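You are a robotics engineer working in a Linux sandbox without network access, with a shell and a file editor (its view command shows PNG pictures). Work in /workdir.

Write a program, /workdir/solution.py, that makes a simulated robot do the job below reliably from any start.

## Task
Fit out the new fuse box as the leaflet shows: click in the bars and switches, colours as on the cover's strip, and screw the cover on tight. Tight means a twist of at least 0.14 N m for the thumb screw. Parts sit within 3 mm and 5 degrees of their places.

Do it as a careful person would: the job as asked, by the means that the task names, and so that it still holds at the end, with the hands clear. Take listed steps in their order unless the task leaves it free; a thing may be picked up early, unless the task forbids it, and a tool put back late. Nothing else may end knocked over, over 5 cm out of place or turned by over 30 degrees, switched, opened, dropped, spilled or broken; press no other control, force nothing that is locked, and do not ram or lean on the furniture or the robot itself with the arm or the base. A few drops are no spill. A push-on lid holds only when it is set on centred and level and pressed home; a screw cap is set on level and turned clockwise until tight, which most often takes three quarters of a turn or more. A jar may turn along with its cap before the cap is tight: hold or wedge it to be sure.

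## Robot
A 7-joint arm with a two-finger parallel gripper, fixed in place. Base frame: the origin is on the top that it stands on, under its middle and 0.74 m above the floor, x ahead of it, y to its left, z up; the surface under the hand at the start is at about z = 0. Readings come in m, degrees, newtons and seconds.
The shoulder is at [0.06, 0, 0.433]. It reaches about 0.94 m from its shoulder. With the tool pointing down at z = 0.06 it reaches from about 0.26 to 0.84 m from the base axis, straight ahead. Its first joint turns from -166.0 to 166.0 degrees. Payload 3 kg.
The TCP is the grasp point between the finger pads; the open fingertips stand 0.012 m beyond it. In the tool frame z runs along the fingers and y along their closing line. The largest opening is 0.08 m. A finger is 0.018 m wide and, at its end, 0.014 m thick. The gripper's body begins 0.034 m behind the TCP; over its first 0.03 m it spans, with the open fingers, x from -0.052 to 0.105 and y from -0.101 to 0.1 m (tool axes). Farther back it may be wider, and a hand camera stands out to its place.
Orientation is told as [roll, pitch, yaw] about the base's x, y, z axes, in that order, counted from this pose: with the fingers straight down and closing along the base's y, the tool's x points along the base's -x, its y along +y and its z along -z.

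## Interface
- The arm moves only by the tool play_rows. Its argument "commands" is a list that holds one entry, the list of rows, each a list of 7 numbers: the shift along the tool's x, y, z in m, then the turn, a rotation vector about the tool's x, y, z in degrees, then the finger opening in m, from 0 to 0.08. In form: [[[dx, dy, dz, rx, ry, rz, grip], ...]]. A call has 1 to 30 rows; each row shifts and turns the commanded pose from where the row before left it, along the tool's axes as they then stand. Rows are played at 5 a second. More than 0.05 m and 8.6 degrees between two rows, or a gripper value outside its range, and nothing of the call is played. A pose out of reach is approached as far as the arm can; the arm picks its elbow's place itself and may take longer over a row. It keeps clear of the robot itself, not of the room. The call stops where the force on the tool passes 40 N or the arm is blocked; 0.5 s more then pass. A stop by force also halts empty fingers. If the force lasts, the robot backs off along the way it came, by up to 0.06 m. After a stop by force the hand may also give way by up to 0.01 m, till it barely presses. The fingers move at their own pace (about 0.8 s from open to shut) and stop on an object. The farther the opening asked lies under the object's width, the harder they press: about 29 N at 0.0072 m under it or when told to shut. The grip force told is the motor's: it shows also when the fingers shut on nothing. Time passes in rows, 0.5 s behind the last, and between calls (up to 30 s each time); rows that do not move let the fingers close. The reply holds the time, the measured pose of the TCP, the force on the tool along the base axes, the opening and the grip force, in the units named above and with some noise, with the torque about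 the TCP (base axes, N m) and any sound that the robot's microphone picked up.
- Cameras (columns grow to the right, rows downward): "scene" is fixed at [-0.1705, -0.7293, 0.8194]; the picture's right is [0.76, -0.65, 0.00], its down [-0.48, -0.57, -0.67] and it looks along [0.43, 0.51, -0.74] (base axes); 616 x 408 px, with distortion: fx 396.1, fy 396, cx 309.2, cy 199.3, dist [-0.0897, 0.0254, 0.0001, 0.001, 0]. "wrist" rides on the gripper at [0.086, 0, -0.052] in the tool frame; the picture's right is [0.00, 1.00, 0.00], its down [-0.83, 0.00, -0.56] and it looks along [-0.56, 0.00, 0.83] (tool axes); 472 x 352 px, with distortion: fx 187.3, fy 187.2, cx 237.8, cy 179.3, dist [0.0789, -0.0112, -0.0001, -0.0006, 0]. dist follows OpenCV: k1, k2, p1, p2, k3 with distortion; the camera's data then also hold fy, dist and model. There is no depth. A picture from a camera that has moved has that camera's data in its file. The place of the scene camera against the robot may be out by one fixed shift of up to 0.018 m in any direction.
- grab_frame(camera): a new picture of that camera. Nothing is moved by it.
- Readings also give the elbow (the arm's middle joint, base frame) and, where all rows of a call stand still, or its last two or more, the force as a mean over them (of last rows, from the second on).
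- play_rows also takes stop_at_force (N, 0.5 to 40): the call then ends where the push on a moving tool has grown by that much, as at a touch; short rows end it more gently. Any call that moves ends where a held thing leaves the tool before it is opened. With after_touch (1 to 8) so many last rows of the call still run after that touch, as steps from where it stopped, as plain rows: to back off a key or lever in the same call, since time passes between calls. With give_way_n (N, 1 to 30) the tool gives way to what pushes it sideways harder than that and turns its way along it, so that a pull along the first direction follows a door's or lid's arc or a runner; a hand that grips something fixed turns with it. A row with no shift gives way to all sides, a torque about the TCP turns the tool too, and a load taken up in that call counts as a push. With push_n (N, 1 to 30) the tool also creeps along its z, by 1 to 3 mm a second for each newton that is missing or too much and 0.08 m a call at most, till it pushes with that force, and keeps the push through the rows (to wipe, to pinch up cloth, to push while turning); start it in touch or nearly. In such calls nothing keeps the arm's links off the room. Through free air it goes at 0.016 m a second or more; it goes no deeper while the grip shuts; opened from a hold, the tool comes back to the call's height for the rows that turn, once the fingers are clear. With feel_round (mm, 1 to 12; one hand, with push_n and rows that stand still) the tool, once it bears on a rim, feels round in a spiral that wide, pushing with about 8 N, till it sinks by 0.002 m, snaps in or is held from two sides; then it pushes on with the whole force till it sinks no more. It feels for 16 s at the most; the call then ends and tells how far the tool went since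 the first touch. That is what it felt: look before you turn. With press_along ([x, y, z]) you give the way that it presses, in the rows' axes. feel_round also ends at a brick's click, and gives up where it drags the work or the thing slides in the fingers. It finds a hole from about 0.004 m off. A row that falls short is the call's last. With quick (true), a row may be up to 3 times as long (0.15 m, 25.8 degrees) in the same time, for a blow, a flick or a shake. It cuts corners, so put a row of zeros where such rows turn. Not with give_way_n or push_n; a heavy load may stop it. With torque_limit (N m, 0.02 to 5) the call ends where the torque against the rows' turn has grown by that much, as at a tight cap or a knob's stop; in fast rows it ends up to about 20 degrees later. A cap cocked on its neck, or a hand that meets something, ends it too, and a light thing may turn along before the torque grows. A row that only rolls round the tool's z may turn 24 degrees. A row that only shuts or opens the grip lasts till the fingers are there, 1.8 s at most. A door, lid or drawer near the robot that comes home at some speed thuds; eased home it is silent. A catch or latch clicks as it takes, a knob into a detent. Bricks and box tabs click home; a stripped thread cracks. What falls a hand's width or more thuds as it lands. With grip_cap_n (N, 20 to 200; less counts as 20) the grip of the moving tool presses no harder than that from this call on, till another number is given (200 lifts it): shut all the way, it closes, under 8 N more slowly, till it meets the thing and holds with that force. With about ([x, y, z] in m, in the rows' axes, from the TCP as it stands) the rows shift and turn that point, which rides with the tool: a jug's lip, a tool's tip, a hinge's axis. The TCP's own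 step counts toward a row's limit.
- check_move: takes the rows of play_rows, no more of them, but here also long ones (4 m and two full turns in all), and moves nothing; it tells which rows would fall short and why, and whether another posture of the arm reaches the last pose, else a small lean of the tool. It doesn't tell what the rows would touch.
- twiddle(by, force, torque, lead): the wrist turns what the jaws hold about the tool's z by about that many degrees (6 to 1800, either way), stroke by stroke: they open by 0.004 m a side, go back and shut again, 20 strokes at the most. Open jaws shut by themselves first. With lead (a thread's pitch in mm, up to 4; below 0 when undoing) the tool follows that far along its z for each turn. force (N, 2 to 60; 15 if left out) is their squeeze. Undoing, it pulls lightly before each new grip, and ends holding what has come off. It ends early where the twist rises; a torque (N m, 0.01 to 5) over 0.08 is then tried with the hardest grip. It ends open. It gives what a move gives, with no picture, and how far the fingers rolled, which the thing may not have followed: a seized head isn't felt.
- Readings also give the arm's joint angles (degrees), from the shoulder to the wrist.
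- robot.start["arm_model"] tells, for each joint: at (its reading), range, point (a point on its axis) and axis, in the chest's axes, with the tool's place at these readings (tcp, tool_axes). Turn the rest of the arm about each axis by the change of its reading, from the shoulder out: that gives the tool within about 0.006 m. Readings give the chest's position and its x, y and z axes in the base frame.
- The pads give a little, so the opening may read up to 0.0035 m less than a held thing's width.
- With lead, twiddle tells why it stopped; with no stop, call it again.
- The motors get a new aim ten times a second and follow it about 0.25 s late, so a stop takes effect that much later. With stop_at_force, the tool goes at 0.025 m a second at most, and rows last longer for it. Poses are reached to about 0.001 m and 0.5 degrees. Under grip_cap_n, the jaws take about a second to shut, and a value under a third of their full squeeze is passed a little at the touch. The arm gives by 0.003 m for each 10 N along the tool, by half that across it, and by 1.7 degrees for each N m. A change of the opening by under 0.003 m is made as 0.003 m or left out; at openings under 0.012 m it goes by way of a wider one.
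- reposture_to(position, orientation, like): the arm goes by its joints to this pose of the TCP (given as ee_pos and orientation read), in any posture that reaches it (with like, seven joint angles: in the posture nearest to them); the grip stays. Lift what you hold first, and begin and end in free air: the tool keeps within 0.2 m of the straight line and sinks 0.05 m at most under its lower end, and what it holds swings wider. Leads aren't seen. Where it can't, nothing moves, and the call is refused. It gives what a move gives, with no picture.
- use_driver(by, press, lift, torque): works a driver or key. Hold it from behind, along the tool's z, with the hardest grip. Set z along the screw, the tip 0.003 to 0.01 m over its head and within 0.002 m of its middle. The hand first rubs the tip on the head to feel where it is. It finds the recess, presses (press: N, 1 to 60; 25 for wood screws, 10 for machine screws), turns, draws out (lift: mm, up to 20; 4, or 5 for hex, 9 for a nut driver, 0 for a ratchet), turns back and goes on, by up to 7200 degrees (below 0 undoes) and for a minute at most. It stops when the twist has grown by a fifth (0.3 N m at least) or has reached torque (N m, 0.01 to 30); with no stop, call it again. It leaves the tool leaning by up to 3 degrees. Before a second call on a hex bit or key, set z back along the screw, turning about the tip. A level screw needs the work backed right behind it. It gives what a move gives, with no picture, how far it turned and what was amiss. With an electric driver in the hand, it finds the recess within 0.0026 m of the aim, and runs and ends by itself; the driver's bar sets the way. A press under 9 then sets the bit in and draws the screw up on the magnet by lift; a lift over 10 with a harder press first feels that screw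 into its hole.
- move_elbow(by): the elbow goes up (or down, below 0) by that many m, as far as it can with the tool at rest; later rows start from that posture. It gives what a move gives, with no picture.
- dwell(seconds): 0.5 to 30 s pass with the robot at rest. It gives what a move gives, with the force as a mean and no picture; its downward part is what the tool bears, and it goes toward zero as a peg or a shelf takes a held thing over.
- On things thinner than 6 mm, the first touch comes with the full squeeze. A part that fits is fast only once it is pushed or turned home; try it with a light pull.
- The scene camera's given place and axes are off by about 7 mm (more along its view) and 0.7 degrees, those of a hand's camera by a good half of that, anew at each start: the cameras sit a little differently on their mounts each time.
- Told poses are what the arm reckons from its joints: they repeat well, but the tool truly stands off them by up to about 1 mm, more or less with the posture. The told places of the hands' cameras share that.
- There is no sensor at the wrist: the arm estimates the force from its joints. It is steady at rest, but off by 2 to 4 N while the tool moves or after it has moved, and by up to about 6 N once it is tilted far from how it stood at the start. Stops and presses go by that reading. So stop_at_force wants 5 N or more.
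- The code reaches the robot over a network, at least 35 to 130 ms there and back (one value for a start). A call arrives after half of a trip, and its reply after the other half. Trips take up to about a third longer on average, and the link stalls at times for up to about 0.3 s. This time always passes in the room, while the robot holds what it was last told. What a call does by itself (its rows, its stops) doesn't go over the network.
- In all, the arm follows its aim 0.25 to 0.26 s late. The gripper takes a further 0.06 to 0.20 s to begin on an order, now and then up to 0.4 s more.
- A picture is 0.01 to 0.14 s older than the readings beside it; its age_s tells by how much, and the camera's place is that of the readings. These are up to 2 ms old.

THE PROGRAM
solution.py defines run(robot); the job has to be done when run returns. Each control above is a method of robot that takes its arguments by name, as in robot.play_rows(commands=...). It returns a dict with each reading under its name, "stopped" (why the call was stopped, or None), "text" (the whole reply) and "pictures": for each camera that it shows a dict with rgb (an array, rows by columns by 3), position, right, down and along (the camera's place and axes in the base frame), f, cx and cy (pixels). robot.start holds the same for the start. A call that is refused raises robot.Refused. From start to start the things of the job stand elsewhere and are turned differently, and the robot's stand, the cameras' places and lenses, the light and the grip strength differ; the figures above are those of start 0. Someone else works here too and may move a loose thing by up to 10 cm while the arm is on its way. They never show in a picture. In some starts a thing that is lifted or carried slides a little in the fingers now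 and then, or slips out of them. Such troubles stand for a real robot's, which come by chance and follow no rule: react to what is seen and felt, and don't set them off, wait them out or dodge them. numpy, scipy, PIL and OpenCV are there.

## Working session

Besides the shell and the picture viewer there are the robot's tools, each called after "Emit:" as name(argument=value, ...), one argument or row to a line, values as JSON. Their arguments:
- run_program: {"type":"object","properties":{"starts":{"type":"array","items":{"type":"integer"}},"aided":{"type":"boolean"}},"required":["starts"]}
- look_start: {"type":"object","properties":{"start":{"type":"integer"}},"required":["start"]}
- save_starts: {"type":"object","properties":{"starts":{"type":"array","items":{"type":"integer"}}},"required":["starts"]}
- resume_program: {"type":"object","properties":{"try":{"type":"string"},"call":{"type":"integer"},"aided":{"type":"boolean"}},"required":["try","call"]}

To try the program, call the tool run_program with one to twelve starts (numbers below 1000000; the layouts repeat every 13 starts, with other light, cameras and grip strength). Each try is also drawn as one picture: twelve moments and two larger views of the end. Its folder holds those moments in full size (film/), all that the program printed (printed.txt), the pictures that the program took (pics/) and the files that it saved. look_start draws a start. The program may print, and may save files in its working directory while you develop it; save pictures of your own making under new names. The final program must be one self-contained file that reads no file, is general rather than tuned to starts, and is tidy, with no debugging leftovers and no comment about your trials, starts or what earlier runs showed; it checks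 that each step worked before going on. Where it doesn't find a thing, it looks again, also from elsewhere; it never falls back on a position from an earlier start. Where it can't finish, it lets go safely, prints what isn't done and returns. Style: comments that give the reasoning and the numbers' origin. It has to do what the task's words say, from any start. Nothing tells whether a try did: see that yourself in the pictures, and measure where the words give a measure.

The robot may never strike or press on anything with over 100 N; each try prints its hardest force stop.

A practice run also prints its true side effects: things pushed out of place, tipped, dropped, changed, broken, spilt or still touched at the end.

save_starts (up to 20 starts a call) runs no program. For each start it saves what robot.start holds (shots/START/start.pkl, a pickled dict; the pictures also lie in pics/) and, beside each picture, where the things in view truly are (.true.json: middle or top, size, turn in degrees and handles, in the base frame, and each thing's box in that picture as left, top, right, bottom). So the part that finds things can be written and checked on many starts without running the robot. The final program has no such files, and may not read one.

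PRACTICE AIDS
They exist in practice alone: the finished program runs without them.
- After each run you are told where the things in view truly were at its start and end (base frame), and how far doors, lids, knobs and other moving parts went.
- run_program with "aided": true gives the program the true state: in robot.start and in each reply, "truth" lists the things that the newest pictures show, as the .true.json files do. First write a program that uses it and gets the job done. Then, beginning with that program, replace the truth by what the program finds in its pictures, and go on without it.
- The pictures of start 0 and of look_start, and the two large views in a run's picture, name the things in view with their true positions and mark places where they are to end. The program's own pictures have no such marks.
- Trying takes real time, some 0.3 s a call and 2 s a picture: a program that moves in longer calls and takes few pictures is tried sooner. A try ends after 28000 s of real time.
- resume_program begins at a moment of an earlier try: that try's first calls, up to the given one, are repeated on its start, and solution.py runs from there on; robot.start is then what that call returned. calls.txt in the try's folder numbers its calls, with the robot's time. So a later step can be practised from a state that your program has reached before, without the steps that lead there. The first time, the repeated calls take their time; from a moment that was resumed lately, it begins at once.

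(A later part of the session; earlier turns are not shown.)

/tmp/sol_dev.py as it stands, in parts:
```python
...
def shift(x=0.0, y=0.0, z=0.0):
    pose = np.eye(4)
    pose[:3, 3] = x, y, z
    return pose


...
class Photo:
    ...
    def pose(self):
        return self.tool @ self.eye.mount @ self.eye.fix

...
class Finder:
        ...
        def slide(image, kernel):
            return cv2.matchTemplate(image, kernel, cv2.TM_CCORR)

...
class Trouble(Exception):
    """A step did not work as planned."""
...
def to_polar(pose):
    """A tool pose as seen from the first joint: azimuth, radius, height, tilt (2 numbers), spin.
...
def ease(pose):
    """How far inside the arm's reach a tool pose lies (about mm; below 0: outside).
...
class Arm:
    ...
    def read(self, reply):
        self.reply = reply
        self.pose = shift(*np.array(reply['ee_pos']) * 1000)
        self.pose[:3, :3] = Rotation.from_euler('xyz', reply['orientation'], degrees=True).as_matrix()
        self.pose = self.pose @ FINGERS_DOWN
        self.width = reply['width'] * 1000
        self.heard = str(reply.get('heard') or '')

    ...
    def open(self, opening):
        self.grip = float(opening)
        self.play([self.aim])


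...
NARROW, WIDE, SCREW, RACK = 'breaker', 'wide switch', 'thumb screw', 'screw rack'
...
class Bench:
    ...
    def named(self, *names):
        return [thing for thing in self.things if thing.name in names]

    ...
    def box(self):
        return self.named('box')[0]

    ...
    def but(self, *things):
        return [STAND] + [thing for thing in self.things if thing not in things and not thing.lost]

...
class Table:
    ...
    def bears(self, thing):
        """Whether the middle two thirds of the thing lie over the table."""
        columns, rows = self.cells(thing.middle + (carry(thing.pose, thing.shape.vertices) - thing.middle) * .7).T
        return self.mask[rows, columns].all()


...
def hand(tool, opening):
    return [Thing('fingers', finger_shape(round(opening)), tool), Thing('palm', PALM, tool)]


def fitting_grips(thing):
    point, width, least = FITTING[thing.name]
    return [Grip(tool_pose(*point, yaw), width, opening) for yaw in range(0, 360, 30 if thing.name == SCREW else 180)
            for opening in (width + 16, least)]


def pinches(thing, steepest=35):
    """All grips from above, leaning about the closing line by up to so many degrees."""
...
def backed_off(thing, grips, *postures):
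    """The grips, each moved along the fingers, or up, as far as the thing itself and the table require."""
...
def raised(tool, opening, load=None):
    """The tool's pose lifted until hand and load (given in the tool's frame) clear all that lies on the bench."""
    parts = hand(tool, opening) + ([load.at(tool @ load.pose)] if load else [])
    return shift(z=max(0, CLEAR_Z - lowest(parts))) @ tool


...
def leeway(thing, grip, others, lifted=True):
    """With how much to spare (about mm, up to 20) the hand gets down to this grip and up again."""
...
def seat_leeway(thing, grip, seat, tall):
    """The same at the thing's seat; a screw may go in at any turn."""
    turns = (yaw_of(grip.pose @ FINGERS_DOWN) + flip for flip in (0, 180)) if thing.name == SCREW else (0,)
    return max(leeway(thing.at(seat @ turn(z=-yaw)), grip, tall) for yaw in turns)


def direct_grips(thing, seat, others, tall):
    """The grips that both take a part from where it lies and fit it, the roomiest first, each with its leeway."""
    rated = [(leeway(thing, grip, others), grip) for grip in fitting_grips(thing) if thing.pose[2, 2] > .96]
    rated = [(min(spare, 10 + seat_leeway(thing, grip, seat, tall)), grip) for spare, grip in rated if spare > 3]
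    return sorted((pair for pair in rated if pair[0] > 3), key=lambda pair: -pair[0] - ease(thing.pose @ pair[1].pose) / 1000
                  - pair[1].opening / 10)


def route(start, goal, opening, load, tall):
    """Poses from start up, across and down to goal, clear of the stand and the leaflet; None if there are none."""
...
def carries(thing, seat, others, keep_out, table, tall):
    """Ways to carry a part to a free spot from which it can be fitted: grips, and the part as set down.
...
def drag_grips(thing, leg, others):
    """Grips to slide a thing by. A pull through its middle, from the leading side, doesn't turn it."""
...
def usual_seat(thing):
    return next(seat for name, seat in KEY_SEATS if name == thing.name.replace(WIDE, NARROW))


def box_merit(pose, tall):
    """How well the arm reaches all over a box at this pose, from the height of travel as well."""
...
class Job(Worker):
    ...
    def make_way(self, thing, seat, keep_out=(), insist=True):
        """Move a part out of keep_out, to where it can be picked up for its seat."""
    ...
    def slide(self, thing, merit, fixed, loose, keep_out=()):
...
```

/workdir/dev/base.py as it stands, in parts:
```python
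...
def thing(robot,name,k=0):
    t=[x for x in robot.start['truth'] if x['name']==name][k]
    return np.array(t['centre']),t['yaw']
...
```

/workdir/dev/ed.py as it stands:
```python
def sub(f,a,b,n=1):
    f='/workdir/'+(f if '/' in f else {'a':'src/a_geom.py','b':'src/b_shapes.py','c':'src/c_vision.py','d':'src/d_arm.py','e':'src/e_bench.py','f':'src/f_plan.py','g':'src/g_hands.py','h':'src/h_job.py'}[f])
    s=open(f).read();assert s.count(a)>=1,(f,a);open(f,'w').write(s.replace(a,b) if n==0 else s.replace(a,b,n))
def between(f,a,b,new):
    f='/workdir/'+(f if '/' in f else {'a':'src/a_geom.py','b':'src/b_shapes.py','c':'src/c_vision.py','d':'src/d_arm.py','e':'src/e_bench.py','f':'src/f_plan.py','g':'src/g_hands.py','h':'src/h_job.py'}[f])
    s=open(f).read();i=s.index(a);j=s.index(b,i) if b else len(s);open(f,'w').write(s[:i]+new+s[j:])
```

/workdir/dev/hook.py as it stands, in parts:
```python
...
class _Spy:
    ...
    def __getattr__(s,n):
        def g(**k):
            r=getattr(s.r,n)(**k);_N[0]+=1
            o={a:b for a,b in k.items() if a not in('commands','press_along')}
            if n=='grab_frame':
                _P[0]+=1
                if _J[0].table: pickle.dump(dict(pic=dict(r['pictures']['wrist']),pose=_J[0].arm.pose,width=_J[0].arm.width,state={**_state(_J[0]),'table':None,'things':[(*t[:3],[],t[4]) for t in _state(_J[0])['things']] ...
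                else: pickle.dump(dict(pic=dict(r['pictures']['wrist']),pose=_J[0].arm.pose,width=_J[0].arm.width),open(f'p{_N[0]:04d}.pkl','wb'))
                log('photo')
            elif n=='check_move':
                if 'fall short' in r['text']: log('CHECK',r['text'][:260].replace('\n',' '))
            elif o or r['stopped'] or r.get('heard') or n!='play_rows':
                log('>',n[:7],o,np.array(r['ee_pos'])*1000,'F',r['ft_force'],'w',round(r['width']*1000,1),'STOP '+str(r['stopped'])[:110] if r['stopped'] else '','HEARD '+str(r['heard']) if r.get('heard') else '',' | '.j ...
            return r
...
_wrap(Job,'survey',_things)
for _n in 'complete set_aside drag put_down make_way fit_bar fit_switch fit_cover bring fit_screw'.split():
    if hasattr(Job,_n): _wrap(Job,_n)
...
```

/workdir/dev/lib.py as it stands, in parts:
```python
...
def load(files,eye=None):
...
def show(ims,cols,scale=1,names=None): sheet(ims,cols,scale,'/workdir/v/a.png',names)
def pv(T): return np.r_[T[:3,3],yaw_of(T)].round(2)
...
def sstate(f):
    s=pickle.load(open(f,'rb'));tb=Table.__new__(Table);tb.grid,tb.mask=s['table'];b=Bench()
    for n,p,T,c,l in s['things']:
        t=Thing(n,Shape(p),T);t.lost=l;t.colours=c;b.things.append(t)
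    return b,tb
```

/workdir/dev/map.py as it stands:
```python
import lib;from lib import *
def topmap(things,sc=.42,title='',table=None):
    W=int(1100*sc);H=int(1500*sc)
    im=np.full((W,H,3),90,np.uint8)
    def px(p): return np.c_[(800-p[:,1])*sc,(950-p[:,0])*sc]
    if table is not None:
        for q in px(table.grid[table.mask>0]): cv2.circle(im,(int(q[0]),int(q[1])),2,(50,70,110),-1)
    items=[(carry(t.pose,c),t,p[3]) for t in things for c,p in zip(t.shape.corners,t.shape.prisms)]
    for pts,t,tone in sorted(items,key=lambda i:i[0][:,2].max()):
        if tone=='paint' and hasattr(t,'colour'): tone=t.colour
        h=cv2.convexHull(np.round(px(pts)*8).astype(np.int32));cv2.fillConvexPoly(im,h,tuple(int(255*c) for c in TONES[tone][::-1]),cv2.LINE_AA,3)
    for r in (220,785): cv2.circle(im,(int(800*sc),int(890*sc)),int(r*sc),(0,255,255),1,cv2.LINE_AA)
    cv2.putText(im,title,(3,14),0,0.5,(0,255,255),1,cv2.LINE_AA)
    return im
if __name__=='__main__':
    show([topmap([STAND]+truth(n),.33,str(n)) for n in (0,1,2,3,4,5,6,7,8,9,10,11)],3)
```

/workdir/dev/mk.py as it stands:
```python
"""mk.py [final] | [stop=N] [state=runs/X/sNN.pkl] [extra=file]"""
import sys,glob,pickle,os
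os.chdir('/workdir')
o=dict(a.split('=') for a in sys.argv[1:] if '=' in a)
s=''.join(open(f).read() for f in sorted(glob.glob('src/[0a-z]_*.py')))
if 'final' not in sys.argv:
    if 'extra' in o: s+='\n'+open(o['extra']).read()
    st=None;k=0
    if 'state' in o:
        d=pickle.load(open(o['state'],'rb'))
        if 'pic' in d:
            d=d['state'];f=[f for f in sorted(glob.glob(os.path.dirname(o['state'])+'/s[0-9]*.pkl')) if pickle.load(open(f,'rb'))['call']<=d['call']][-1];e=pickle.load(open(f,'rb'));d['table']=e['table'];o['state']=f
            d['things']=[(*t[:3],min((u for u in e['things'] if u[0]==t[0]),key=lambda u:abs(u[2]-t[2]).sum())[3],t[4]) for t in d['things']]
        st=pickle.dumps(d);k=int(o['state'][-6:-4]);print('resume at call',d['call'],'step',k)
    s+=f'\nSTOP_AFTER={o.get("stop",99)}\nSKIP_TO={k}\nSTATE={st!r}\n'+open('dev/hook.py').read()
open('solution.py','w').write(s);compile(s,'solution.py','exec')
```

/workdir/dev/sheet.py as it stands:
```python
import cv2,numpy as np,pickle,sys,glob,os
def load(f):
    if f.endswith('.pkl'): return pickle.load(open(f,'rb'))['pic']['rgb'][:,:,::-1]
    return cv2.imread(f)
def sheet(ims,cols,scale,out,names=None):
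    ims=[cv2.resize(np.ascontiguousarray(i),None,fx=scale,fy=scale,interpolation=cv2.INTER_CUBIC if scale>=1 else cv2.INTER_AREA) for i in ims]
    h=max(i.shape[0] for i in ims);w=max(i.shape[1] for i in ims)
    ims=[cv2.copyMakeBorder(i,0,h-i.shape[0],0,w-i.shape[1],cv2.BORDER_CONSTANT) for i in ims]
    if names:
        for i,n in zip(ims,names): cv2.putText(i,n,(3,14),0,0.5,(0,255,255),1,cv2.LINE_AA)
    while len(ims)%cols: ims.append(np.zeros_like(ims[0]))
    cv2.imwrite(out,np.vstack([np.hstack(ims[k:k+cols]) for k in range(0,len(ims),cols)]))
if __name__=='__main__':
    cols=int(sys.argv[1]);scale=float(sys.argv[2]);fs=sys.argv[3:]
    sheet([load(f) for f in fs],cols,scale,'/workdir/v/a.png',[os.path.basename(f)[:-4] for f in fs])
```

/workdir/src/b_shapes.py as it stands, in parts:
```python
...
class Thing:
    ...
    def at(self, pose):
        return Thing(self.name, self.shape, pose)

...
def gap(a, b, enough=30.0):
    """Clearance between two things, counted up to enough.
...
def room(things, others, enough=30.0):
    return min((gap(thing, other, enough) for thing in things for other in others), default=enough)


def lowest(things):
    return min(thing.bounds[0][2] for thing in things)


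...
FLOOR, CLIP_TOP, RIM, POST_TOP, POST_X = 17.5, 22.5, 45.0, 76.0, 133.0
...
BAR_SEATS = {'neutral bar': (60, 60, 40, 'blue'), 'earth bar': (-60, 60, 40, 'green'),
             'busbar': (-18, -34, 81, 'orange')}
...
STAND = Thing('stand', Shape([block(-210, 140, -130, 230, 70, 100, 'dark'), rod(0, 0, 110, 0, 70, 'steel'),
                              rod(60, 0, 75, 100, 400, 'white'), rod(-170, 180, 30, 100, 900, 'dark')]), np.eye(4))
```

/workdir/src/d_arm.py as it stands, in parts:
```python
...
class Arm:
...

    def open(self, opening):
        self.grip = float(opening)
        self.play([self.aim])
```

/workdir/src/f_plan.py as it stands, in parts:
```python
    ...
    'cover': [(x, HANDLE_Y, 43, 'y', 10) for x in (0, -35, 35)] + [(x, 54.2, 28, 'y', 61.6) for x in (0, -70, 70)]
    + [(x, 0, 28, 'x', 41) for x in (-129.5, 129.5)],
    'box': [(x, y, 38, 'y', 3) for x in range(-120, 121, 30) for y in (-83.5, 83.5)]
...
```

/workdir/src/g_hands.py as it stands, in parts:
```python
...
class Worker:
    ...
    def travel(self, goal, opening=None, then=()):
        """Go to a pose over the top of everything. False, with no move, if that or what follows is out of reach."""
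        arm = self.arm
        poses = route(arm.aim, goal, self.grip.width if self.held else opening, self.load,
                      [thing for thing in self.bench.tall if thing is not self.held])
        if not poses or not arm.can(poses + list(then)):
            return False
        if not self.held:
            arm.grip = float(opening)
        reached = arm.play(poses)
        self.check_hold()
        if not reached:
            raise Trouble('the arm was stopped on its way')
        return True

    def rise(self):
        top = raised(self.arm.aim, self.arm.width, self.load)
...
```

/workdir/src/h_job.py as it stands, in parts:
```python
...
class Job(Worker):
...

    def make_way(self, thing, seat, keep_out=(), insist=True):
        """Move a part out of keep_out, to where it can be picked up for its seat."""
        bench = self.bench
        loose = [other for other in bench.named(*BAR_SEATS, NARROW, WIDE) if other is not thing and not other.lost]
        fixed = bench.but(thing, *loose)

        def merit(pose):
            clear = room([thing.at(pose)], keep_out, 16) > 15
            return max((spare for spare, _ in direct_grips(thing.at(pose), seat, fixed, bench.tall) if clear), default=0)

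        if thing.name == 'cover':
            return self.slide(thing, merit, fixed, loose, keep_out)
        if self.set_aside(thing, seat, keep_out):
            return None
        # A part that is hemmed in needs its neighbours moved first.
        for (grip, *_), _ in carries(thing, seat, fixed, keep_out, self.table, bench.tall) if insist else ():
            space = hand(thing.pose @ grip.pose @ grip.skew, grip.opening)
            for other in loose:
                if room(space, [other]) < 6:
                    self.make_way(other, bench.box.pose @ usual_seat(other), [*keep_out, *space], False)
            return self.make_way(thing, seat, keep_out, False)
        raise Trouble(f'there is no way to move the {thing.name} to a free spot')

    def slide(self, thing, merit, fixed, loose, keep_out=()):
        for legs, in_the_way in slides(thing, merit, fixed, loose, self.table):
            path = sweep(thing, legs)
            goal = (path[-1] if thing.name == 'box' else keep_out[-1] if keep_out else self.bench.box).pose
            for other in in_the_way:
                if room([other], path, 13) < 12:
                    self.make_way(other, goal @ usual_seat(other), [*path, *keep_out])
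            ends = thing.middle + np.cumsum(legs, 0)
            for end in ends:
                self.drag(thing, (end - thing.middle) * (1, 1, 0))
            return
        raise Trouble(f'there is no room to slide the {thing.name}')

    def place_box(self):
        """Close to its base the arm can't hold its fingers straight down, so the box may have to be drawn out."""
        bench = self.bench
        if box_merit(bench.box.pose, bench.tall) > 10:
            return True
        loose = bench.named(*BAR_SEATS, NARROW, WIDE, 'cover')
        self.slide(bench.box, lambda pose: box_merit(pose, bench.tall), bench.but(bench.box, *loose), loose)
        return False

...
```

Emit:
resume_program(
  try="015_start12",
  call=122,
)

```text
start 12: the program ran to its end; ended at 809 s after 318 calls; force stops 0; side effects: none; picture: runs/018_start12/film.png
truly, at the start (base frame, m): back box middle [0.345, 0.247, 0.038], turned 4.0 degrees; front cover middle [-0.03, 0.273, 0.025], turned -6.0 degrees; busbar middle [0.336, 0.425, 0.012], turned -15.0 degrees; earth bar middle [0.199, 0.415, 0.015], turned 19.0 degrees; neutral bar middle [0.033, 0.426, 0.015], turned 10.0 degrees; mains isolator middle [0.589, 0.214, 0.035], turned -16.0 degrees; trip unit middle [0.587, 0.318, 0.035], turned -10.0 degrees; black circuit breaker middle [0.684, 0.34, 0.035], turned 1.0 degrees; blue circuit breaker middle [0.59, 0.086, 0.035], turned -18.0 degrees; blue circuit breaker middle [0.819, 0.39, 0.035], turned -19.0 degrees; black circuit breaker middle [0.69, 0.109, 0.035], turned 7.0 degrees; yellow circuit breaker middle [0.645, 0.339, 0.035], turned -3.0 degrees; blue circuit breaker middle [0.797, 0.195, 0.035], turned 31.0 degrees; orange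 circuit breaker middle [0.724, 0.318, 0.035], turned -8.0 degrees; green circuit breaker middle [0.704, 0.219, 0.035], turned -13.0 degrees; thumb screw middle [0.481, 0.437, 0.023], turned -23.0 degrees
truly, at the end (base frame, m): back box middle [0.343, 0.247, 0.038], turned 3.0 degrees; front cover middle [-0.03, 0.273, 0.025], turned -6.0 degrees; busbar middle [0.328, 0.212, 0.03], turned 3.0 degrees; earth bar middle [0.28, 0.304, 0.033], turned 3.0 degrees; mains isolator middle [0.433, 0.253, 0.066], turned 3.0 degrees; trip unit middle [0.397, 0.251, 0.066], turned 3.0 degrees; black circuit breaker middle [0.317, 0.246, 0.066], turned 3.0 degrees; blue circuit breaker middle [0.353, 0.248, 0.066], turned 3.0 degrees; blue circuit breaker middle [0.281, 0.244, 0.066], turned 3.0 degrees; black circuit breaker middle [0.371, 0.249, 0.066], turned 3.0 degrees; yellow circuit breaker middle [0.299, 0.244, 0.066], turned 3.0 degrees; blue circuit breaker middle [0.335, 0.247, 0.066], turned 4.0 degrees; orange circuit breaker middle [0.263, 0.242, 0.066], turned 4.0 degrees; green circuit breaker middle [0.244, 0.241, 0.066], turned 4.0 degrees; thumb screw middle [0.481, 0.437, 0.023], turned -23.0 degrees; thumb screw middle [0.527, 0.417, 0.023], turned -23.0 degrees
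Not done: the cover and all after it, because there is no room to slide the cover.
```

```bash
cd /workdir && dev/lg 018 130 | grep -v "^ *[0-9]* > {'saf': 9}.*w [0-9.]* $\|bring\|grasp " | grep -v 'hold\|refresh box True\|push_home' | head -120
```

```text
 123 === step 1 clock 247.4 cpu 0
 123 === step 2 clock 247.4 cpu 0
 123 === step 3 clock 247.4 cpu 0
 123 === step 4 clock 247.4 cpu 0
 123 === step 5 clock 247.4 cpu 0
 124 fit_bar busbar
 124 NO REACH
 124 make_way busbar@[336.3 425.8 0 0 0 -14.5] [328.7 212.6 17.6 0 0 3.5]
 124 set_aside busbar@[336.3 425.8 0 0 0 -14.5] [328.7 212.6 17.6 0 0 3.5] []
 130 grip [53.8 -0.4 27 0 5 -0.2] w 1.3 q [62.4, 46.5, -7.8, 120.2, 34.9, 18.4, 38.3]
 130 put_down busbar@[336.3 395.8 0 0 0 3.5]
 138 fit_bar busbar
 144 grip [-0.5 -0.1 27.7 0.2 0.3 -179.8] w 1.3 q [44.5, 43.3, 5.2, 130.6, -30.0, 7.0, -105.4]
 154 > {'push_n': 8, 'feel_round': 2} [327.6 212.1 45.7] F [1.0, 0.7, 2.0] w 1.3 STOP it sank and bears again, or is held from two
 155 > {'push_n': 2} [327.6 212.1 45.7] F [0.5, 0.7, 1.6] w 1.3 
 155 clicked [-17.5 -34.2 19.6 0.3 0.2 -0.2]
 157 === step 6 clock 306.6 cpu 3
 158 fit_switch [red,2,90.00]
 161 refresh breaker True [(0.32, 77), (0.51, 71)] moved [-0.2 -0.2 0 0 0 -179.4]
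 161 refresh breaker True [(0.61, 149), (0.63, 147)] moved [-0.3 -0.3 0 0 0 -179.9]
 164 grip [-2.4 0 57.7 0 0.1 0 ] w 44.9 q [38.6, 45.8, -13.6, 115.8, 27.5, 21.5, 19.1]
 173 > {'push_n': 10} [430.8 252.6 91.6] F [-1.8, -2.4, 7.0] w 44.9 
 174 > {'push_n': 18} [430.9 252.7 91.2] F [-2.2, -2.4, 14.3] w 44.9 
 175 > {'push_n': 27} [430.7 252.7 89 ] F [-7.5, -8.0, 25.6] w 44.9 HEARD snap 
 176 > {'push_n': 2} [430.9 252.8 89.1] F [1.0, -2.0, -0.6] w 44.9 
 176 clicked [90.9 0 30.7 -0.1 -0.3 0.1]
 178 === step 7 clock 340.6 cpu 5
 179 fit_switch [purple,2,54.00]
 182 refresh breaker True [(0.78, 60), (0.63, 59)] moved [-1.1 -0.7 0 0 0 -3.6]
 182 refresh breaker True [(0.67, 102), (0.67, 98)] moved [-0.2 -0.5 0 0 0 178.9]
 185 grip [-2.4 -0.1 57 -0.1 0.3 -0.3] w 44.9 q [45.1, 50.1, -12.8, 105.9, 22.4, 26.8, 26.3]
 194 > {'push_n': 10} [394.2 250.4 98.7] F [-2.6, -1.3, 7.3] w 44.6 
 195 > {'push_n': 18} [394.3 250.6 97.3] F [-4.5, -2.7, 15.9] w 44.6 
 196 > {'push_n': 27} [394 250.4 93.9] F [-9.6, -7.8, 28.0] w 44.6 HEARD snap 
 197 > {'push_n': 2} [394.2 250.5 94 ] F [-2.6, -1.9, -1.1] w 44.6 
 197 clicked [54.3 0.1 30.3 -0.1 -0.1 -0.2]
 199 === step 8 clock 370.9 cpu 7
 200 fit_switch [black,1,27.00]
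 203 refresh breaker True [(0.92, 173), (0.66, 176)] moved [1 0.9 0 0 0 3.4]
 206 grip [-1.6 0.5 56.8 -0.2 0.1 0.2] w 44.6 q [22.1, 52.5, -11.9, 100.4, 19.2, 29.2, -8.7]
 215 > {'push_n': 10} [368.7 248 91.7] F [-1.5, -1.6, 7.4] w 44.6 
 216 > {'push_n': 18} [368.7 248.3 87.7] F [-3.2, -2.2, 16.5] w 44.6 HEARD snap 
 217 > {'push_n': 2} [368.7 248.3 87.7] F [0.4, 0.5, 2.6] w 44.6 
 217 clicked [27.7 0 30.4 0.1 -0.2 0.1]
 219 === step 9 clock 400.0 cpu 8
 220 fit_switch [blue,1,9.00]
 223 refresh box None [(0.0, 0)] moved [0 0 0 0 0 0.]
 226 grip [-2.2 -0.3 57 -0.1 0.3 0.1] w 44.6 q [23.0, 42.5, -10.3, 122.8, 24.7, 17.0, 9.9]
 235 > {'push_n': 10} [350.9 248 92.5] F [0.7, -1.2, 9.3] w 44.6 
 236 > {'push_n': 18} [350.9 248.1 90.4] F [-1.4, -2.9, 18.3] w 44.6 
 237 > {'push_n': 27} [350.9 247.7 88 ] F [-3.4, -4.3, 27.4] w 44.6 HEARD snap 
 238 > {'push_n': 2} [351 247.7 88 ] F [0.2, -1.1, 2.0] w 44.6 
 238 clicked [10.4 0.1 30.5 0.1 -0.4 -0.1]
 240 === step 10 clock 430.8 cpu 10
 241 fit_switch [blue,1,-9.00]
 247 grip [-2.4 0.6 58.2 0.3 0.3 -0.2] w 44.6 q [16.5, 72.3, -2.9, 57.9, 3.8, 50.2, -17.2]
 249 > {} [768 207 166.3] F [-1.2, -1.2, 0.7] w 0.0 STOP the held thing left the tool; the commanded pose is now the measured one 
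 249 TROUBLE the breaker is not in the fingers
 250 find_again breaker@[770.6 207.7 108.1 0 -0.2 29.6]
 253 found breaker@[759.1 154.5 8.8 60.2 -74.7 60.2]
 253 fit_switch [blue,1,-9.00]
 253 NO REACH
 253 make_way breaker@[759.1 154.5 8.8 60.2 -74.7 60.2] [334.2 247.1 30.7 0 0 3.4]
 253 set_aside breaker@[759.1 154.5 8.8 60.2 -74.7 60.2] [334.2 247.1 30.7 0 0 3.4] []
 259 grip [7.1 -0.6 56.1 0.1 89.9 0.3] w 44.6 q [5.3, 64.9, 3.2, 80.8, -5.1, 34.3, -67.0]
 259 put_down breaker@[742.2 32.4 8.9 -42 -82.7 -42 ]
 267 fit_switch [blue,1,-9.00]
 267 NO REACH
 267 make_way breaker@[742.2 32.4 8.9 -42 -82.7 -42 ] [334.2 247.1 30.7 0 0 3.4]
 267 set_aside breaker@[742.2 32.4 8.9 -42 -82.7 -42 ] [334.2 247.1 30.7 0 0 3.4] []
 270 refresh breaker True [(0.92, 83)] moved [0 -0.1 -4.5 0 0 0 ]
 270 refresh breaker True [(0.96, 23), (1.0, 21)] moved [-1.8 6 0 0 0 179.7]
 273 grip [8.5 0.3 63.7 -76.1 0.3 -163.1] w 44.6 q [35.5, 64.1, -27.4, 96.9, -49.5, 19.4, -54.8]
 273 put_down breaker@[721.7 60.5 0 0 0 -176.6]
 281 fit_switch [blue,1,-9.00]
 284 refresh breaker True [(0.78, 152), (0.97, 146)] moved [-1.7 6.2 0 0 0 -179.8]
 287 grip [-2.2 -0.3 56.3 -0.3 -0.2 180 ] w 44.6 q [-39.8, 78.7, 56.5, 87.8, -75.1, 58.0, 37.7]
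 296 > {'push_n': 10} [331.3 246.3 91 ] F [-3.6, -2.8, 9.0] w 44.6 
 297 > {'push_n': 18} [331.4 246.4 87.5] F [-3.3, -7.6, 19.4] w 44.6 HEARD snap 
 298 > {'push_n': 2} [331.4 246.3 87.5] F [-3.3, -2.1, -0.7] w 44.6 
 298 clicked [-10 -0.3 30.5 -0.2 0.3 -0.1]
 300 === step 11 clock 545.6 cpu 22
 301 fit_switch [black,1,-27.00]
 304 refresh breaker True [(0.82, 154), (0.83, 155)] moved [-1.1 1.3 0 0 0 179.9]
 304 refresh breaker True [(0.58, 190), (0.68, 199)] moved [-0.1 -0.3 0 0 0 179.7]
 307 grip [-2.2 0.6 57.6 0.1 0.2 -0.1] w 44.6 q [-11.8, 85.1, 60.8, 75.2, -76.5, 63.4, 58.1]
 316 > {'push_n': 10} [313.1 245.2 92.2] F [-2.4, -3.3, 7.5] w 44.6 
 317 > {'push_n': 18} [313.1 245.2 88.4] F [-1.1, -5.0, 17.6] w 44.6 HEARD snap 
 318 > {'push_n': 2} [313 245.1 88.4] F [-0.2, -0.8, 2.5] w 44.6 
 318 clicked [-27.1 -0.7 29.3 -0.3 0.1 0.1]
 320 === step 12 clock 578.8 cpu 25
 321 fit_switch [yellow,1,-45.00]
 324 refresh box None [(0.0, 0)] moved [0 0 0 0 0 0.]
 327 grip [-2 0.3 57.8 0 0 0.1] w 44.6 q [-15.8, 82.2, 60.2, 85.9, -78.8, 61.2, 68.2]
 329 > {} [542 330.8 166.1] F [-0.4, -0.3, -0.1] w 0.0 STOP the held thing left the tool HEARD thud 
 329 TROUBLE the breaker is not in the fingers
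 330 find_again breaker@[544.1 330.4 108.3 0 -0.1 -1.6]
 333 found breaker@[617.7 324.3 0 0 0 -4 ]
 333 fit_switch [yellow,1,-45.00]
 336 refresh box None [(0.0, 0)] moved [0 0 0 0 0 0.]
 336 refresh breaker True [(0.75, 140), (0.77, 137)] moved [0.3 -0.1 0 0 0 179.2]
 339 grip [-2.6 0.5 57.2 -0.1 -0.1 0 ] w 44.6 q [-19.8, 79.9, 59.7, 93.7, -80.7, 59.6, 72.1]
 348 > {'push_n': 10} [295.8 244 92.3] F [-1.2, -1.9, 8.5] w 44.6 
 349 > {'push_n': 18} [295.8 244.2 88.6] F [-2.0, -5.4, 17.8] w 44.6 HEARD snap 
 350 > {'push_n': 2} [295.9 244.2 88.6] F [-0.8, -0.1, -0.9] w 44.6 
 350 clicked [-44.9 -0.3 30.6 -0.2 0 -0.1]
 352 === step 13 clock 628.3 cpu 32
 353 fit_switch [blue,1,-63.00]
 353 NO REACH
 353 make_way breaker@[818.7 390.1 0 0 0 -19 ] [280.3 243.9 30.6 0 0 3.5]
 353 set_aside breaker@[818.7 390.1 0 0 0 -19 ] [280.3 243.9 30.6 0 0 3.5] []
 356 refresh breaker True [(0.76, 33), (0.68, 31)] moved [1.3 -2.1 0 0 0 0.4]
 359 grip [-5.7 0.1 62.8 -68.8 0 166.2] w 47.5 q [9.3, 91.6, 42.8, 44.2, -109.3, 34.8, -96.8]
 359 put_down breaker@[668.7 360.1 0 0 0 3.5]
 367 fit_switch [blue,1,-63.00]
 370 refresh breaker True [(0.48, 221), (0.27, 231)] moved [0 0.6 0 0 0 -12.2]
 370 TROUBLE the breaker is not as it seemed
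 371 fit_switch [blue,1,-63.00]
 374 refresh breaker True [(0.97, 221), (0.74, 225)] moved [0.2 -0.1 0 0 0 -7.9]
 377 grip [-1.9 -0.5 57.5 0 0 -179.8] w 44.6 q [-6.0, 78.2, 51.4, 76.8, -66.1, 56.7, -104.1]
```

View /workdir/runs/018_start12/film.png

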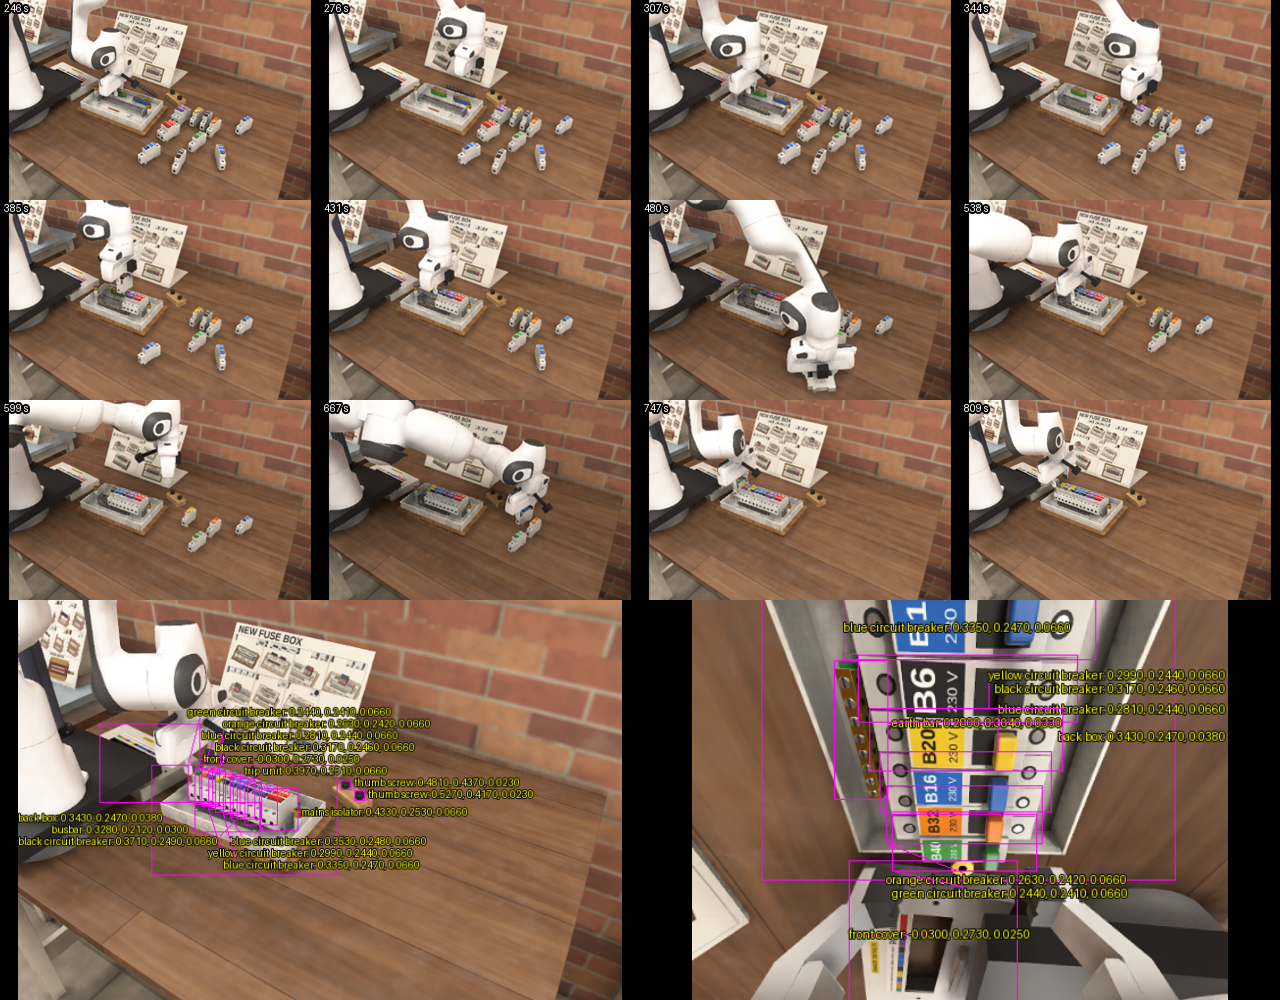

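```bash
cd /workdir && dev/lg 018 130 | grep -v "^ *[0-9]* > {'saf': 9}.*w [0-9.]* $\|bring\|grasp " | grep -v 'hold\|refresh box True\|push_home' | sed -n 121,160p; ls runs/018_start12/s*.pkl | tail -2; cd dev; cat > t17.py <<'EOF'
from lib import *
from map import topmap
b,tb=sstate('/workdir/runs/018_start12/s16.pkl');t=b.named('cover')[0];o=b.but(t);seat=b.box.pose@shift(z=RIM)
print([(round(leeway(t,g,o),1),round(seat_leeway(t,g,seat,b.tall))) for g in fitting_grips(t)])
step = 20 * t.pose[:3, :2] * [[1], [1], [0]]
for j in range(11,-3,-1):
    s=''
    for i in range(-11,12):
        m=t.at(shift(*step@(i,j))@t.pose)
        s+=' x ' if not tb.bears(m) else ' # ' if room([m],o,30)<min(24,room([t],o,30)-1) else '%2d '%max([sp for sp,_ in direct_grips(m,seat,o,b.tall)]+[0])
    print('%3d'%j,s)
for leg in ((0,100,0),(100,0,0),(-100,0,0),(50,50,0),(0,50,0)):
    g=next(drag_grips(t,np.array(leg,float),o),None);print(leg,g and (g.pose[:3,3],to_polar(t.pose@g.pose)))
show([topmap([STAND]+b.things,.5,'',tb)],1)
EOF
OMP_NUM_THREADS=1 python t17.py
```

```text
 386 > {'push_n': 10} [278.8 243.5 93.2] F [-4.1, 0.3, 8.6] w 44.6 
 387 > {'push_n': 18} [278.7 243.3 91.4] F [-4.4, -1.5, 16.9] w 44.6 
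 388 > {'push_n': 27} [279.2 243.7 88.2] F [-3.2, -3.9, 24.0] w 44.6 HEARD snap 
 389 > {'push_n': 2} [279.2 243.6 88.2] F [-3.7, 0.4, 1.4] w 44.6 
 389 clicked [-64 0.1 30.1 -0.1 0.3 -0.2]
 391 === step 14 clock 691.5 cpu 38
 392 fit_switch [orange,1,-81.00]
 398 grip [-2 0.7 58.9 0 0 -179.9] w 44.6 q [-6.6, 82.1, 52.5, 66.3, -64.8, 60.1, -121.7]
 407 > {'push_n': 10} [260.9 242.4 98.9] F [-3.0, -1.0, 9.4] w 44.6 
 408 > {'push_n': 18} [261.3 242.5 94.4] F [-2.7, -0.9, 8.2] w 44.6 HEARD snap 
 409 > {'push_n': 2} [261.3 242.4 94.4] F [-3.3, 0.2, -1.8] w 44.6 
 409 clicked [-82.1 0.2 30.5 0.2 0.4 0.3]
 411 === step 15 clock 724.0 cpu 41
 412 fit_switch [green,1,-99.00]
 418 grip [-2 -1.3 57.7 0 0.2 -179.9] w 44.6 q [-6.0, 62.1, 28.2, 88.0, -40.1, 40.2, -126.5]
 427 > {'push_n': 10} [242.7 240.8 92.7] F [-4.1, -6.0, 7.8] w 44.6 
 428 > {'push_n': 18} [243.1 241.1 88.9] F [-3.4, -1.0, 20.8] w 44.6 HEARD snap 
 429 > {'push_n': 2} [243.1 241 88.9] F [-3.3, -4.8, 3.3] w 44.6 
 429 clicked [-100.2 -0.2 30.7 -0.2 0.5 0.1]
 431 === step 16 clock 756.2 cpu 44
 432 fit_cover
 432 NO REACH
 432 make_way cover@[-30 273.3 0 0 0 -5.4] [344.7 246.7 45.1 -0.1 0 3.4]
 432 TROUBLE there is no room to slide the cover
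 433 fit_cover
 433 NO REACH
 433 make_way cover@[-30 273.3 0 0 0 -5.4] [344.7 246.7 45.1 -0.1 0 3.4]
 433 TROUBLE there is no room to slide the cover
 434 fit_cover
 434 NO REACH
 434 make_way cover@[-30 273.3 0 0 0 -5.4] [344.7 246.7 45.1 -0.1 0 3.4]
 434 TROUBLE there is no room to slide the cover
 435 fit_cover
 435 NO REACH
 435 make_way cover@[-30 273.3 0 0 0 -5.4] [344.7 246.7 45.1 -0.1 0 3.4]
 435 TROUBLE there is no room to slide the cover
 436 fit_cover
 436 NO REACH
 436 make_way cover@[-30 273.3 0 0 0 -5.4] [344.7 246.7 45.1 -0.1 0 3.4]
 436 TROUBLE there is no room to slide the cover
runs/018_start12/s15.pkl
runs/018_start12/s16.pkl
[(np.float64(-25.9), 20), (np.float64(-25.9), 20), (-57.6, 20), (-57.6, 20)]
 11  x  x  x  x  x  x  x  x  x  x  x  x  x  x  x  x  x  x  x  x  x  x  x 
 10  x  x  x 20  #  #  x  x  x  x  x  x  x  x  x  x  x  x  x  x  x  x  x 
  9  x  x  x 20  #  #  #  x  x  x  #  #  #  #  #  #  #  #  x  x  #  #  # 
  8  x  x  x 20  #  #  #  #  #  #  #  #  #  #  #  #  #  #  #  #  #  #  # 
  7  x  x  x 20  #  #  #  #  #  #  #  #  #  #  #  #  #  #  #  #  #  #  # 
  6  x  x  x  0  0  0  0  0  0  0  0  0  0  #  #  #  #  #  #  #  #  #  # 
  5  x  x  x  0  0  0  0  0  0  0  0  0  0  #  #  #  #  #  #  #  #  #  # 
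  4  x  x  x  0  0  0  0  0  0  0  0  0  0  #  #  #  #  #  #  #  #  #  # 
  3  x  x  x  0  0  0  0  0  0  0  0  0  0  #  #  #  #  #  #  #  #  #  # 
  2  x  x  x  x  0  0  0  0  0  0  0  0  0  #  #  #  #  #  #  #  #  #  # 
  1  x  x  x  x  0  0  0  0  0  0  0  0  0  #  #  #  #  #  #  #  #  #  # 
  0  x  x  x  x  0  0  0  0  0  0  0  0  0  #  #  #  #  #  #  #  #  #  # 
 -1  x  x  x  x  0  0  x  x  x  x  0  0  0  #  #  #  #  #  #  #  #  #  # 
 -2  x  x  x  x  x  x  x  x  x  x  x  x  x  x  x  x  x  x  #  #  #  #  # 
(0, 100, 0) None
(100, 0, 0) None
(-100, 0, 0) None
(50, 50, 0) None
(0, 50, 0) None
```

View /workdir/v/a.png

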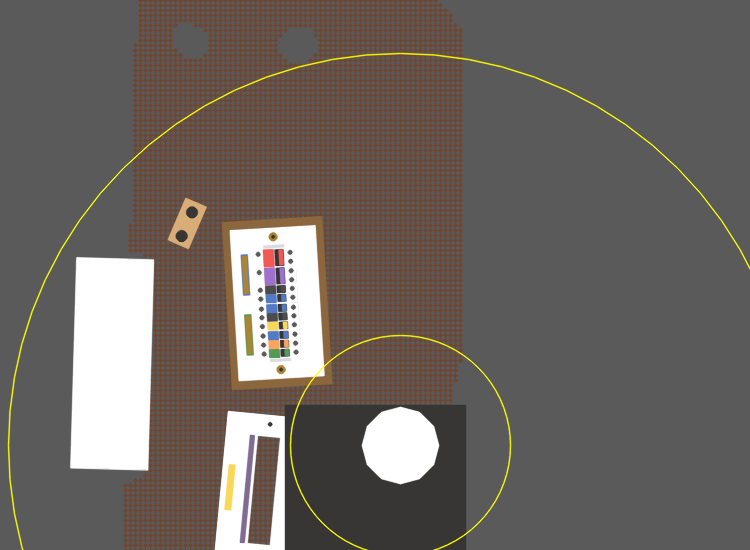

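```bash
cd /workdir/dev; cat > t17.py <<'EOF'
from lib import *
b,tb=sstate('/workdir/runs/018_start12/s16.pkl');t=b.named('cover')[0];o=b.but(t);seat=b.box.pose@shift(z=RIM)
G=list(backed_off(t,pinches(t,45)));R=[]
for g in G:
    tool=t.pose@g.pose@g.skew;f,p=hand(tool,g.opening);e=ease(tool)
    R.append((round(leeway(t,g,o,False)),round(e),round(ease(raised(tool,g.opening))),round(lowest([p])),min((round(gap(p,x)),x.name) for x in o),min((round(gap(f,x)),x.name) for x in o),g.pose[:3,3].round().tolist(),to_polar(tool)[3:].round().tolist(),g.width))
for r in sorted(R,key=lambda r:-r[0])[:10]: print(r)
EOF
OMP_NUM_THREADS=1 python t17.py; cd ..; python - <<'EOF'
import json
for n in range(13):
    T=json.load(open(f'/workdir/shots/{n}/pics/000_scene.true.json'))['things']
    print(n,[(t['name'][:9],[round(v*1000) for v in t['centre'][:2]],t['yaw']) for t in T if t['name'] in('back box','front cover')])
EOF
```

```text
(0, 115, 115, 25, (25, 'stand'), (30, 'box'), [-130.0, 5.0, 39.0], [17.0, 19.0, 138.0], 41)
(-8, -8, -8, 42, (-10, 'stand'), (-6, 'stand'), [6.0, 54.0, 38.0], [28.0, -10.0, -109.0], 61.6)
(-9, -9, -9, 65, (-22, 'stand'), (-15, 'stand'), [38.0, -46.0, 51.0], [19.0, -7.0, -110.0], 10)
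(-9, -9, -9, 59, (-24, 'stand'), (-15, 'stand'), [38.0, -46.0, 50.0], [24.0, -8.0, -110.0], 10)
(-9, -9, -9, 44, (-9, 'stand'), (-6, 'stand'), [3.0, 54.0, 35.0], [24.0, -8.0, -109.0], 61.6)
(-9, 116, 116, 28, (16, 'stand'), (24, 'stand'), [-130.0, 1.0, 32.0], [14.0, 15.0, 137.0], 41)
(-10, -10, -10, 80, (-18, 'stand'), (-15, 'stand'), [36.0, -46.0, 51.0], [5.0, -2.0, -110.0], 10)
(-10, -10, -10, 75, (-19, 'stand'), (-15, 'stand'), [36.0, -46.0, 51.0], [9.0, -3.0, -110.0], 10)
(-10, -10, -10, 70, (-20, 'stand'), (-15, 'stand'), [37.0, -46.0, 51.0], [14.0, -5.0, -110.0], 10)
(-10, -10, -10, 37, (-5, 'stand'), (-5, 'stand'), [-1.0, 54.0, 32.0], [-14.0, 5.0, -110.0], 61.6)
0 [('back box', [283, -75], -92.0), ('front cov', [204, 331], -80.0)]
1 [('back box', [232, -77], -91.0), ('front cov', [180, 330], -69.0)]
2 [('back box', [536, 214], -140.0), ('front cov', [738, 525], -114.0)]
3 [('back box', [253, -144], -86.0), ('front cov', [236, 234], -75.0)]
4 [('back box', [267, -59], -99.0), ('front cov', [198, 318], -72.0)]
5 [('back box', [258, -158], -103.0), ('front cov', [242, 252], -108.0)]
6 [('back box', [288, -173], -92.0), ('front cov', [220, 187], -83.0)]
7 [('back box', [248, -47], -80.0), ('front cov', [188, 345], -76.0)]
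8 [('back box', [251, -47], -84.0), ('front cov', [206, 328], -72.0)]
9 [('back box', [260, -56], -85.0), ('front cov', [183, 343], -100.0)]
10 [('back box', [271, -38], -95.0), ('front cov', [181, 336], -66.0)]
11 [('back box', [338, 251], 5.0), ('front cov', [-20, 281], -8.0)]
12 [('back box', [345, 247], 4.0), ('front cov', [-30, 273], -6.0)]
```

```bash
cd /workdir/dev && python - <<'EOF'
from ed import *
sub('f',"    + [(x, 0, 28, 'x', 41) for x in (-129.5, 129.5)],","    + [(x, y, 28, 'x', 41) for x in (-129.5, 129.5) for y in (-11, 11)],")
between('h','        def merit(pose):\n            clear','        # A part that is hemmed','''        if self.set_aside(thing, seat, keep_out) if thing.name != 'cover' else self.shift_cover(thing, seat, keep_out, fixed, loose):
            return None
''')
between('h','    def make_way(','    def slide(','''    def make_way(self, thing, seat, keep_out=(), insist=True):
        """Move a part out of keep_out, to where it can be picked up for its seat."""
        bench = self.bench
        loose = [other for other in bench.named(*BAR_SEATS, NARROW, WIDE) if other is not thing and not other.lost]
        fixed = bench.but(thing, *loose)
        if thing.name == 'cover':
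            return self.shift_cover(thing, seat, keep_out, fixed, loose)
        if self.set_aside(thing, seat, keep_out):
            return None
        # A part that is hemmed in needs its neighbours moved first.
        for (grip, *_), _ in carries(thing, seat, fixed, keep_out, self.table, bench.tall) if insist else ():
            space = hand(thing.pose @ grip.pose @ grip.skew, grip.opening)
            for other in loose:
                if room(space, [other]) < 6:
                    self.make_way(other, bench.box.pose @ usual_seat(other), [*keep_out, *space], False)
            return self.make_way(thing, seat, keep_out, False)
        raise Trouble(f'there is no way to move the {thing.name} to a free spot')

    def shift_cover(self, cover, seat, keep_out, fixed, loose):
        """Slide the cover to where its handle is within reach; failing that, to where it can be carried off."""
        def merit(grips):
            def rate(pose):
                moved = cover.at(pose)
                return max(leeway(moved, grip, fixed) for grip in grips) if room([moved], keep_out, 16) > 15 else 0
            return rate

        handles = [grip for grip in fitting_grips(cover) if seat_leeway(cover, grip, seat, self.bench.tall) > 0]
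        sides = [grip for grip in pinches(cover, 3) if abs(grip.pose[0, 3]) < 100]
        if not (handles and self.slide(cover, merit(handles), fixed, loose, keep_out) or self.set_aside(cover, seat, keep_out)
                or self.slide(cover, merit(sides), fixed, loose, keep_out)):
            raise Trouble('there is no room to move the cover')

''')
sub('h','''            return
        raise Trouble(f'there is no room to slide the {thing.name}')
''','''            return True
        return False
''')
sub('h','''        self.slide(bench.box, lambda pose: box_merit(pose, bench.tall), bench.but(bench.box, *loose), loose)
''','''        if not self.slide(bench.box, lambda pose: box_merit(pose, bench.tall), bench.but(bench.box, *loose), loose):
            raise Trouble('there is no room to slide the box')
''')
sub('g','''        arm = self.arm
        poses = route(''','''        arm = self.arm
        arm.lift_elbow()
        poses = route(''')
sub('d','''    def open(self, opening):''','''    def lift_elbow(self):
        """A leaning grip swings the elbow out and down, where it stays; the third joint shows it."""
        if abs(self.reply['joint angles'][2]) > 25:
            self.read(self.robot.move_elbow(by=.3))

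    def open(self, opening):''')
sub('dev/hook.py',"if n=='twiddle' or","if n in('twiddle','move_elbow') or")
sub('dev/hook.py',"'joint ang',","")
sub('dev/hook.py',"'complete set_aside","'shift_cover complete set_aside")
EOF
cat > t17.py <<'EOF'
from lib import *
b,tb=sstate('/workdir/runs/018_start12/s16.pkl');t=b.named('cover')[0];o=b.but(t);seat=b.box.pose@shift(z=RIM)
class J(Job):
    def __init__(s): s.bench=b;s.table=tb
    def drag(s,t,leg):
        g=next(drag_grips(t,leg,b.but(t)));print('drag',t.name,leg,g.pose[:3,3],to_polar(t.pose@g.pose));t.pose=shift(*leg)@t.pose
    def set_aside(s,t,seat,keep_out=()):
        for g,p in carries(t,seat,b.but(t),keep_out,tb,b.tall):
            print('carry',t.name,pv(p.pose),g[0].pose[:3,3],to_polar(t.pose@g[0].pose));t.pose=p.pose;return True
j=J()
for k in range(3):
    t0=time.time()
    if direct_grips(t,seat,o,b.tall): print('direct');break
    j.make_way(t,seat);print(time.time()-t0)
EOF
OMP_NUM_THREADS=1 python t17.py
```

```text
drag cover [-159.28   15.16    0.  ] [-129.49   11.     36.  ] [126.31 367.93  35.89  16.63  18.69 138.25]
drag cover [ 13.26 139.37   0.  ] [-70.   54.2  28. ] [131.96 469.36  27.92  -6.78   7.4   42.6 ]
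2.8047420978546143
direct
```

```bash
cd /workdir && python dev/mk.py state=runs/018_start12/s16.pkl; sed -n '425,434p' runs/018_start12/calls.txt
```

```text
resume at call 431 step 16
425 746.6 s play_rows
426 748.0 s play_rows
427 750.1 s play_rows
428 752.3 s play_rows
429 753.4 s play_rows
430 755.2 s play_rows
431 756.2 s play_rows
432 756.9 s play_rows
433 763.4 s play_rows
434 769.7 s play_rows
```

Emit:
resume_program(
  try="018_start12",
  call=431,
)

```text
start 12: the program ran to its end; ended at 763 s after 26 calls; force stops 0; side effects: none; picture: runs/019_start12/film.png
truly, at the start (base frame, m): back box middle [0.345, 0.247, 0.038], turned 4.0 degrees; front cover middle [-0.03, 0.273, 0.025], turned -6.0 degrees; busbar middle [0.336, 0.425, 0.012], turned -15.0 degrees; earth bar middle [0.199, 0.415, 0.015], turned 19.0 degrees; neutral bar middle [0.033, 0.426, 0.015], turned 10.0 degrees; mains isolator middle [0.589, 0.214, 0.035], turned -16.0 degrees; trip unit middle [0.587, 0.318, 0.035], turned -10.0 degrees; black circuit breaker middle [0.684, 0.34, 0.035], turned 1.0 degrees; blue circuit breaker middle [0.59, 0.086, 0.035], turned -18.0 degrees; blue circuit breaker middle [0.819, 0.39, 0.035], turned -19.0 degrees; black circuit breaker middle [0.69, 0.109, 0.035], turned 7.0 degrees; yellow circuit breaker middle [0.645, 0.339, 0.035], turned -3.0 degrees; blue circuit breaker middle [0.797, 0.195, 0.035], turned 31.0 degrees; orange circuit breaker middle [0.724, 0.318, 0.035], turned -8.0 degrees; green circuit breaker middle [0.704, 0.219, 0.035], turned -13.0 degrees; thumb screw middle [0.481, 0.437, 0.023], turned -23.0 degrees
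truly, at the end (base frame, m): back box middle [0.343, 0.247, 0.038], turned 3.0 degrees; front cover middle [-0.03, 0.273, 0.025], turned -6.0 degrees; busbar middle [0.327, 0.212, 0.03], turned 3.0 degrees; earth bar middle [0.28, 0.304, 0.033], turned 3.0 degrees; mains isolator middle [0.433, 0.253, 0.066], turned 3.0 degrees; trip unit middle [0.398, 0.251, 0.066], turned 3.0 degrees; black circuit breaker middle [0.684, 0.34, 0.035], turned 1.0 degrees; blue circuit breaker middle [0.353, 0.248, 0.066], turned 3.0 degrees; blue circuit breaker middle [0.819, 0.39, 0.035], turned -19.0 degrees; black circuit breaker middle [0.371, 0.249, 0.066], turned 3.0 degrees; yellow circuit breaker middle [0.645, 0.339, 0.035], turned -3.0 degrees; blue circuit breaker middle [0.31, 0.261, 0.067], turned 39.0 degrees; orange circuit breaker middle [0.724, 0.318, 0.035], turned -8.0 degrees; green circuit breaker middle [0.704, 0.219, 0.035], turned -13.0 degrees; thumb screw middle [0.481, 0.437, 0.023], turned -23.0 degrees; thumb screw middle [0.527, 0.417, 0.023], turned -23.0 degrees
Not done: the cover and all after it, because no grip on the cover is within reach.
```

```bash
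cd /workdir && dev/lg 019 330 | grep -v '=== step' | head -14
```

```text
 433 fit_cover
 433 grasp cover@[-30 273.3 0 0 0 -5.4] 
 433 NO REACH
 433 make_way cover@[-30 273.3 0 0 0 -5.4] [344.7 246.7 45.1 -0.1 0 3.4]
 433 shift_cover cover@[-30 273.3 0 0 0 -5.4] [344.7 246.7 45.1 -0.1 0 3.4] [] [stand@[0 0 0 0 0 0.],box@[344.7 246.7 0.1 -0.1 0 3.4],leaflet@[221.1 498.4 0 60 -0.9 -1.5]] []
 433 drag cover@[-30 273.3 0 0 0 -5.4] [-159.3 15.2 0 ]
 433 grasp cover@[-30 273.3 0 0 0 -5.4] 
 434 > move_el {'by': 0.3} [-152 275 538.4] F [-1.5, -0.4, 1.0] w 54.5 orientation: [26.1, 0.9, 178.2] | ft_torque: [-0.01, -0.12, 0.16] | joint angles: [152.6, -27.2, -26.9, 125.8, 4.7, 99.0, -47.6] | out of reach, approached as far as the arm can: row 1 | the forearm leant on something, up to 5 N | stops so far: 10, the hardes
 435 > move_el {'by': 0.3} [-152 275 538.4] F [-1.5, -0.4, 1.0] w 54.5 orientation: [26.1, 0.9, 178.2] | ft_torque: [0.0, -0.11, 0.16] | joint angles: [152.6, -27.2, -26.9, 125.8, 4.7, 99.0, -47.6] | out of reach, approached as far as the arm can: row 1 | the forearm leant on something, up to 5 N | stops so far: 10, the hardest 
 435 NO REACH
 435 TROUBLE no grip on the cover is within reach
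 436 fit_cover
 436 grasp cover@[-30 273.3 0 0 0 -5.4] 
 436 NO REACH
```

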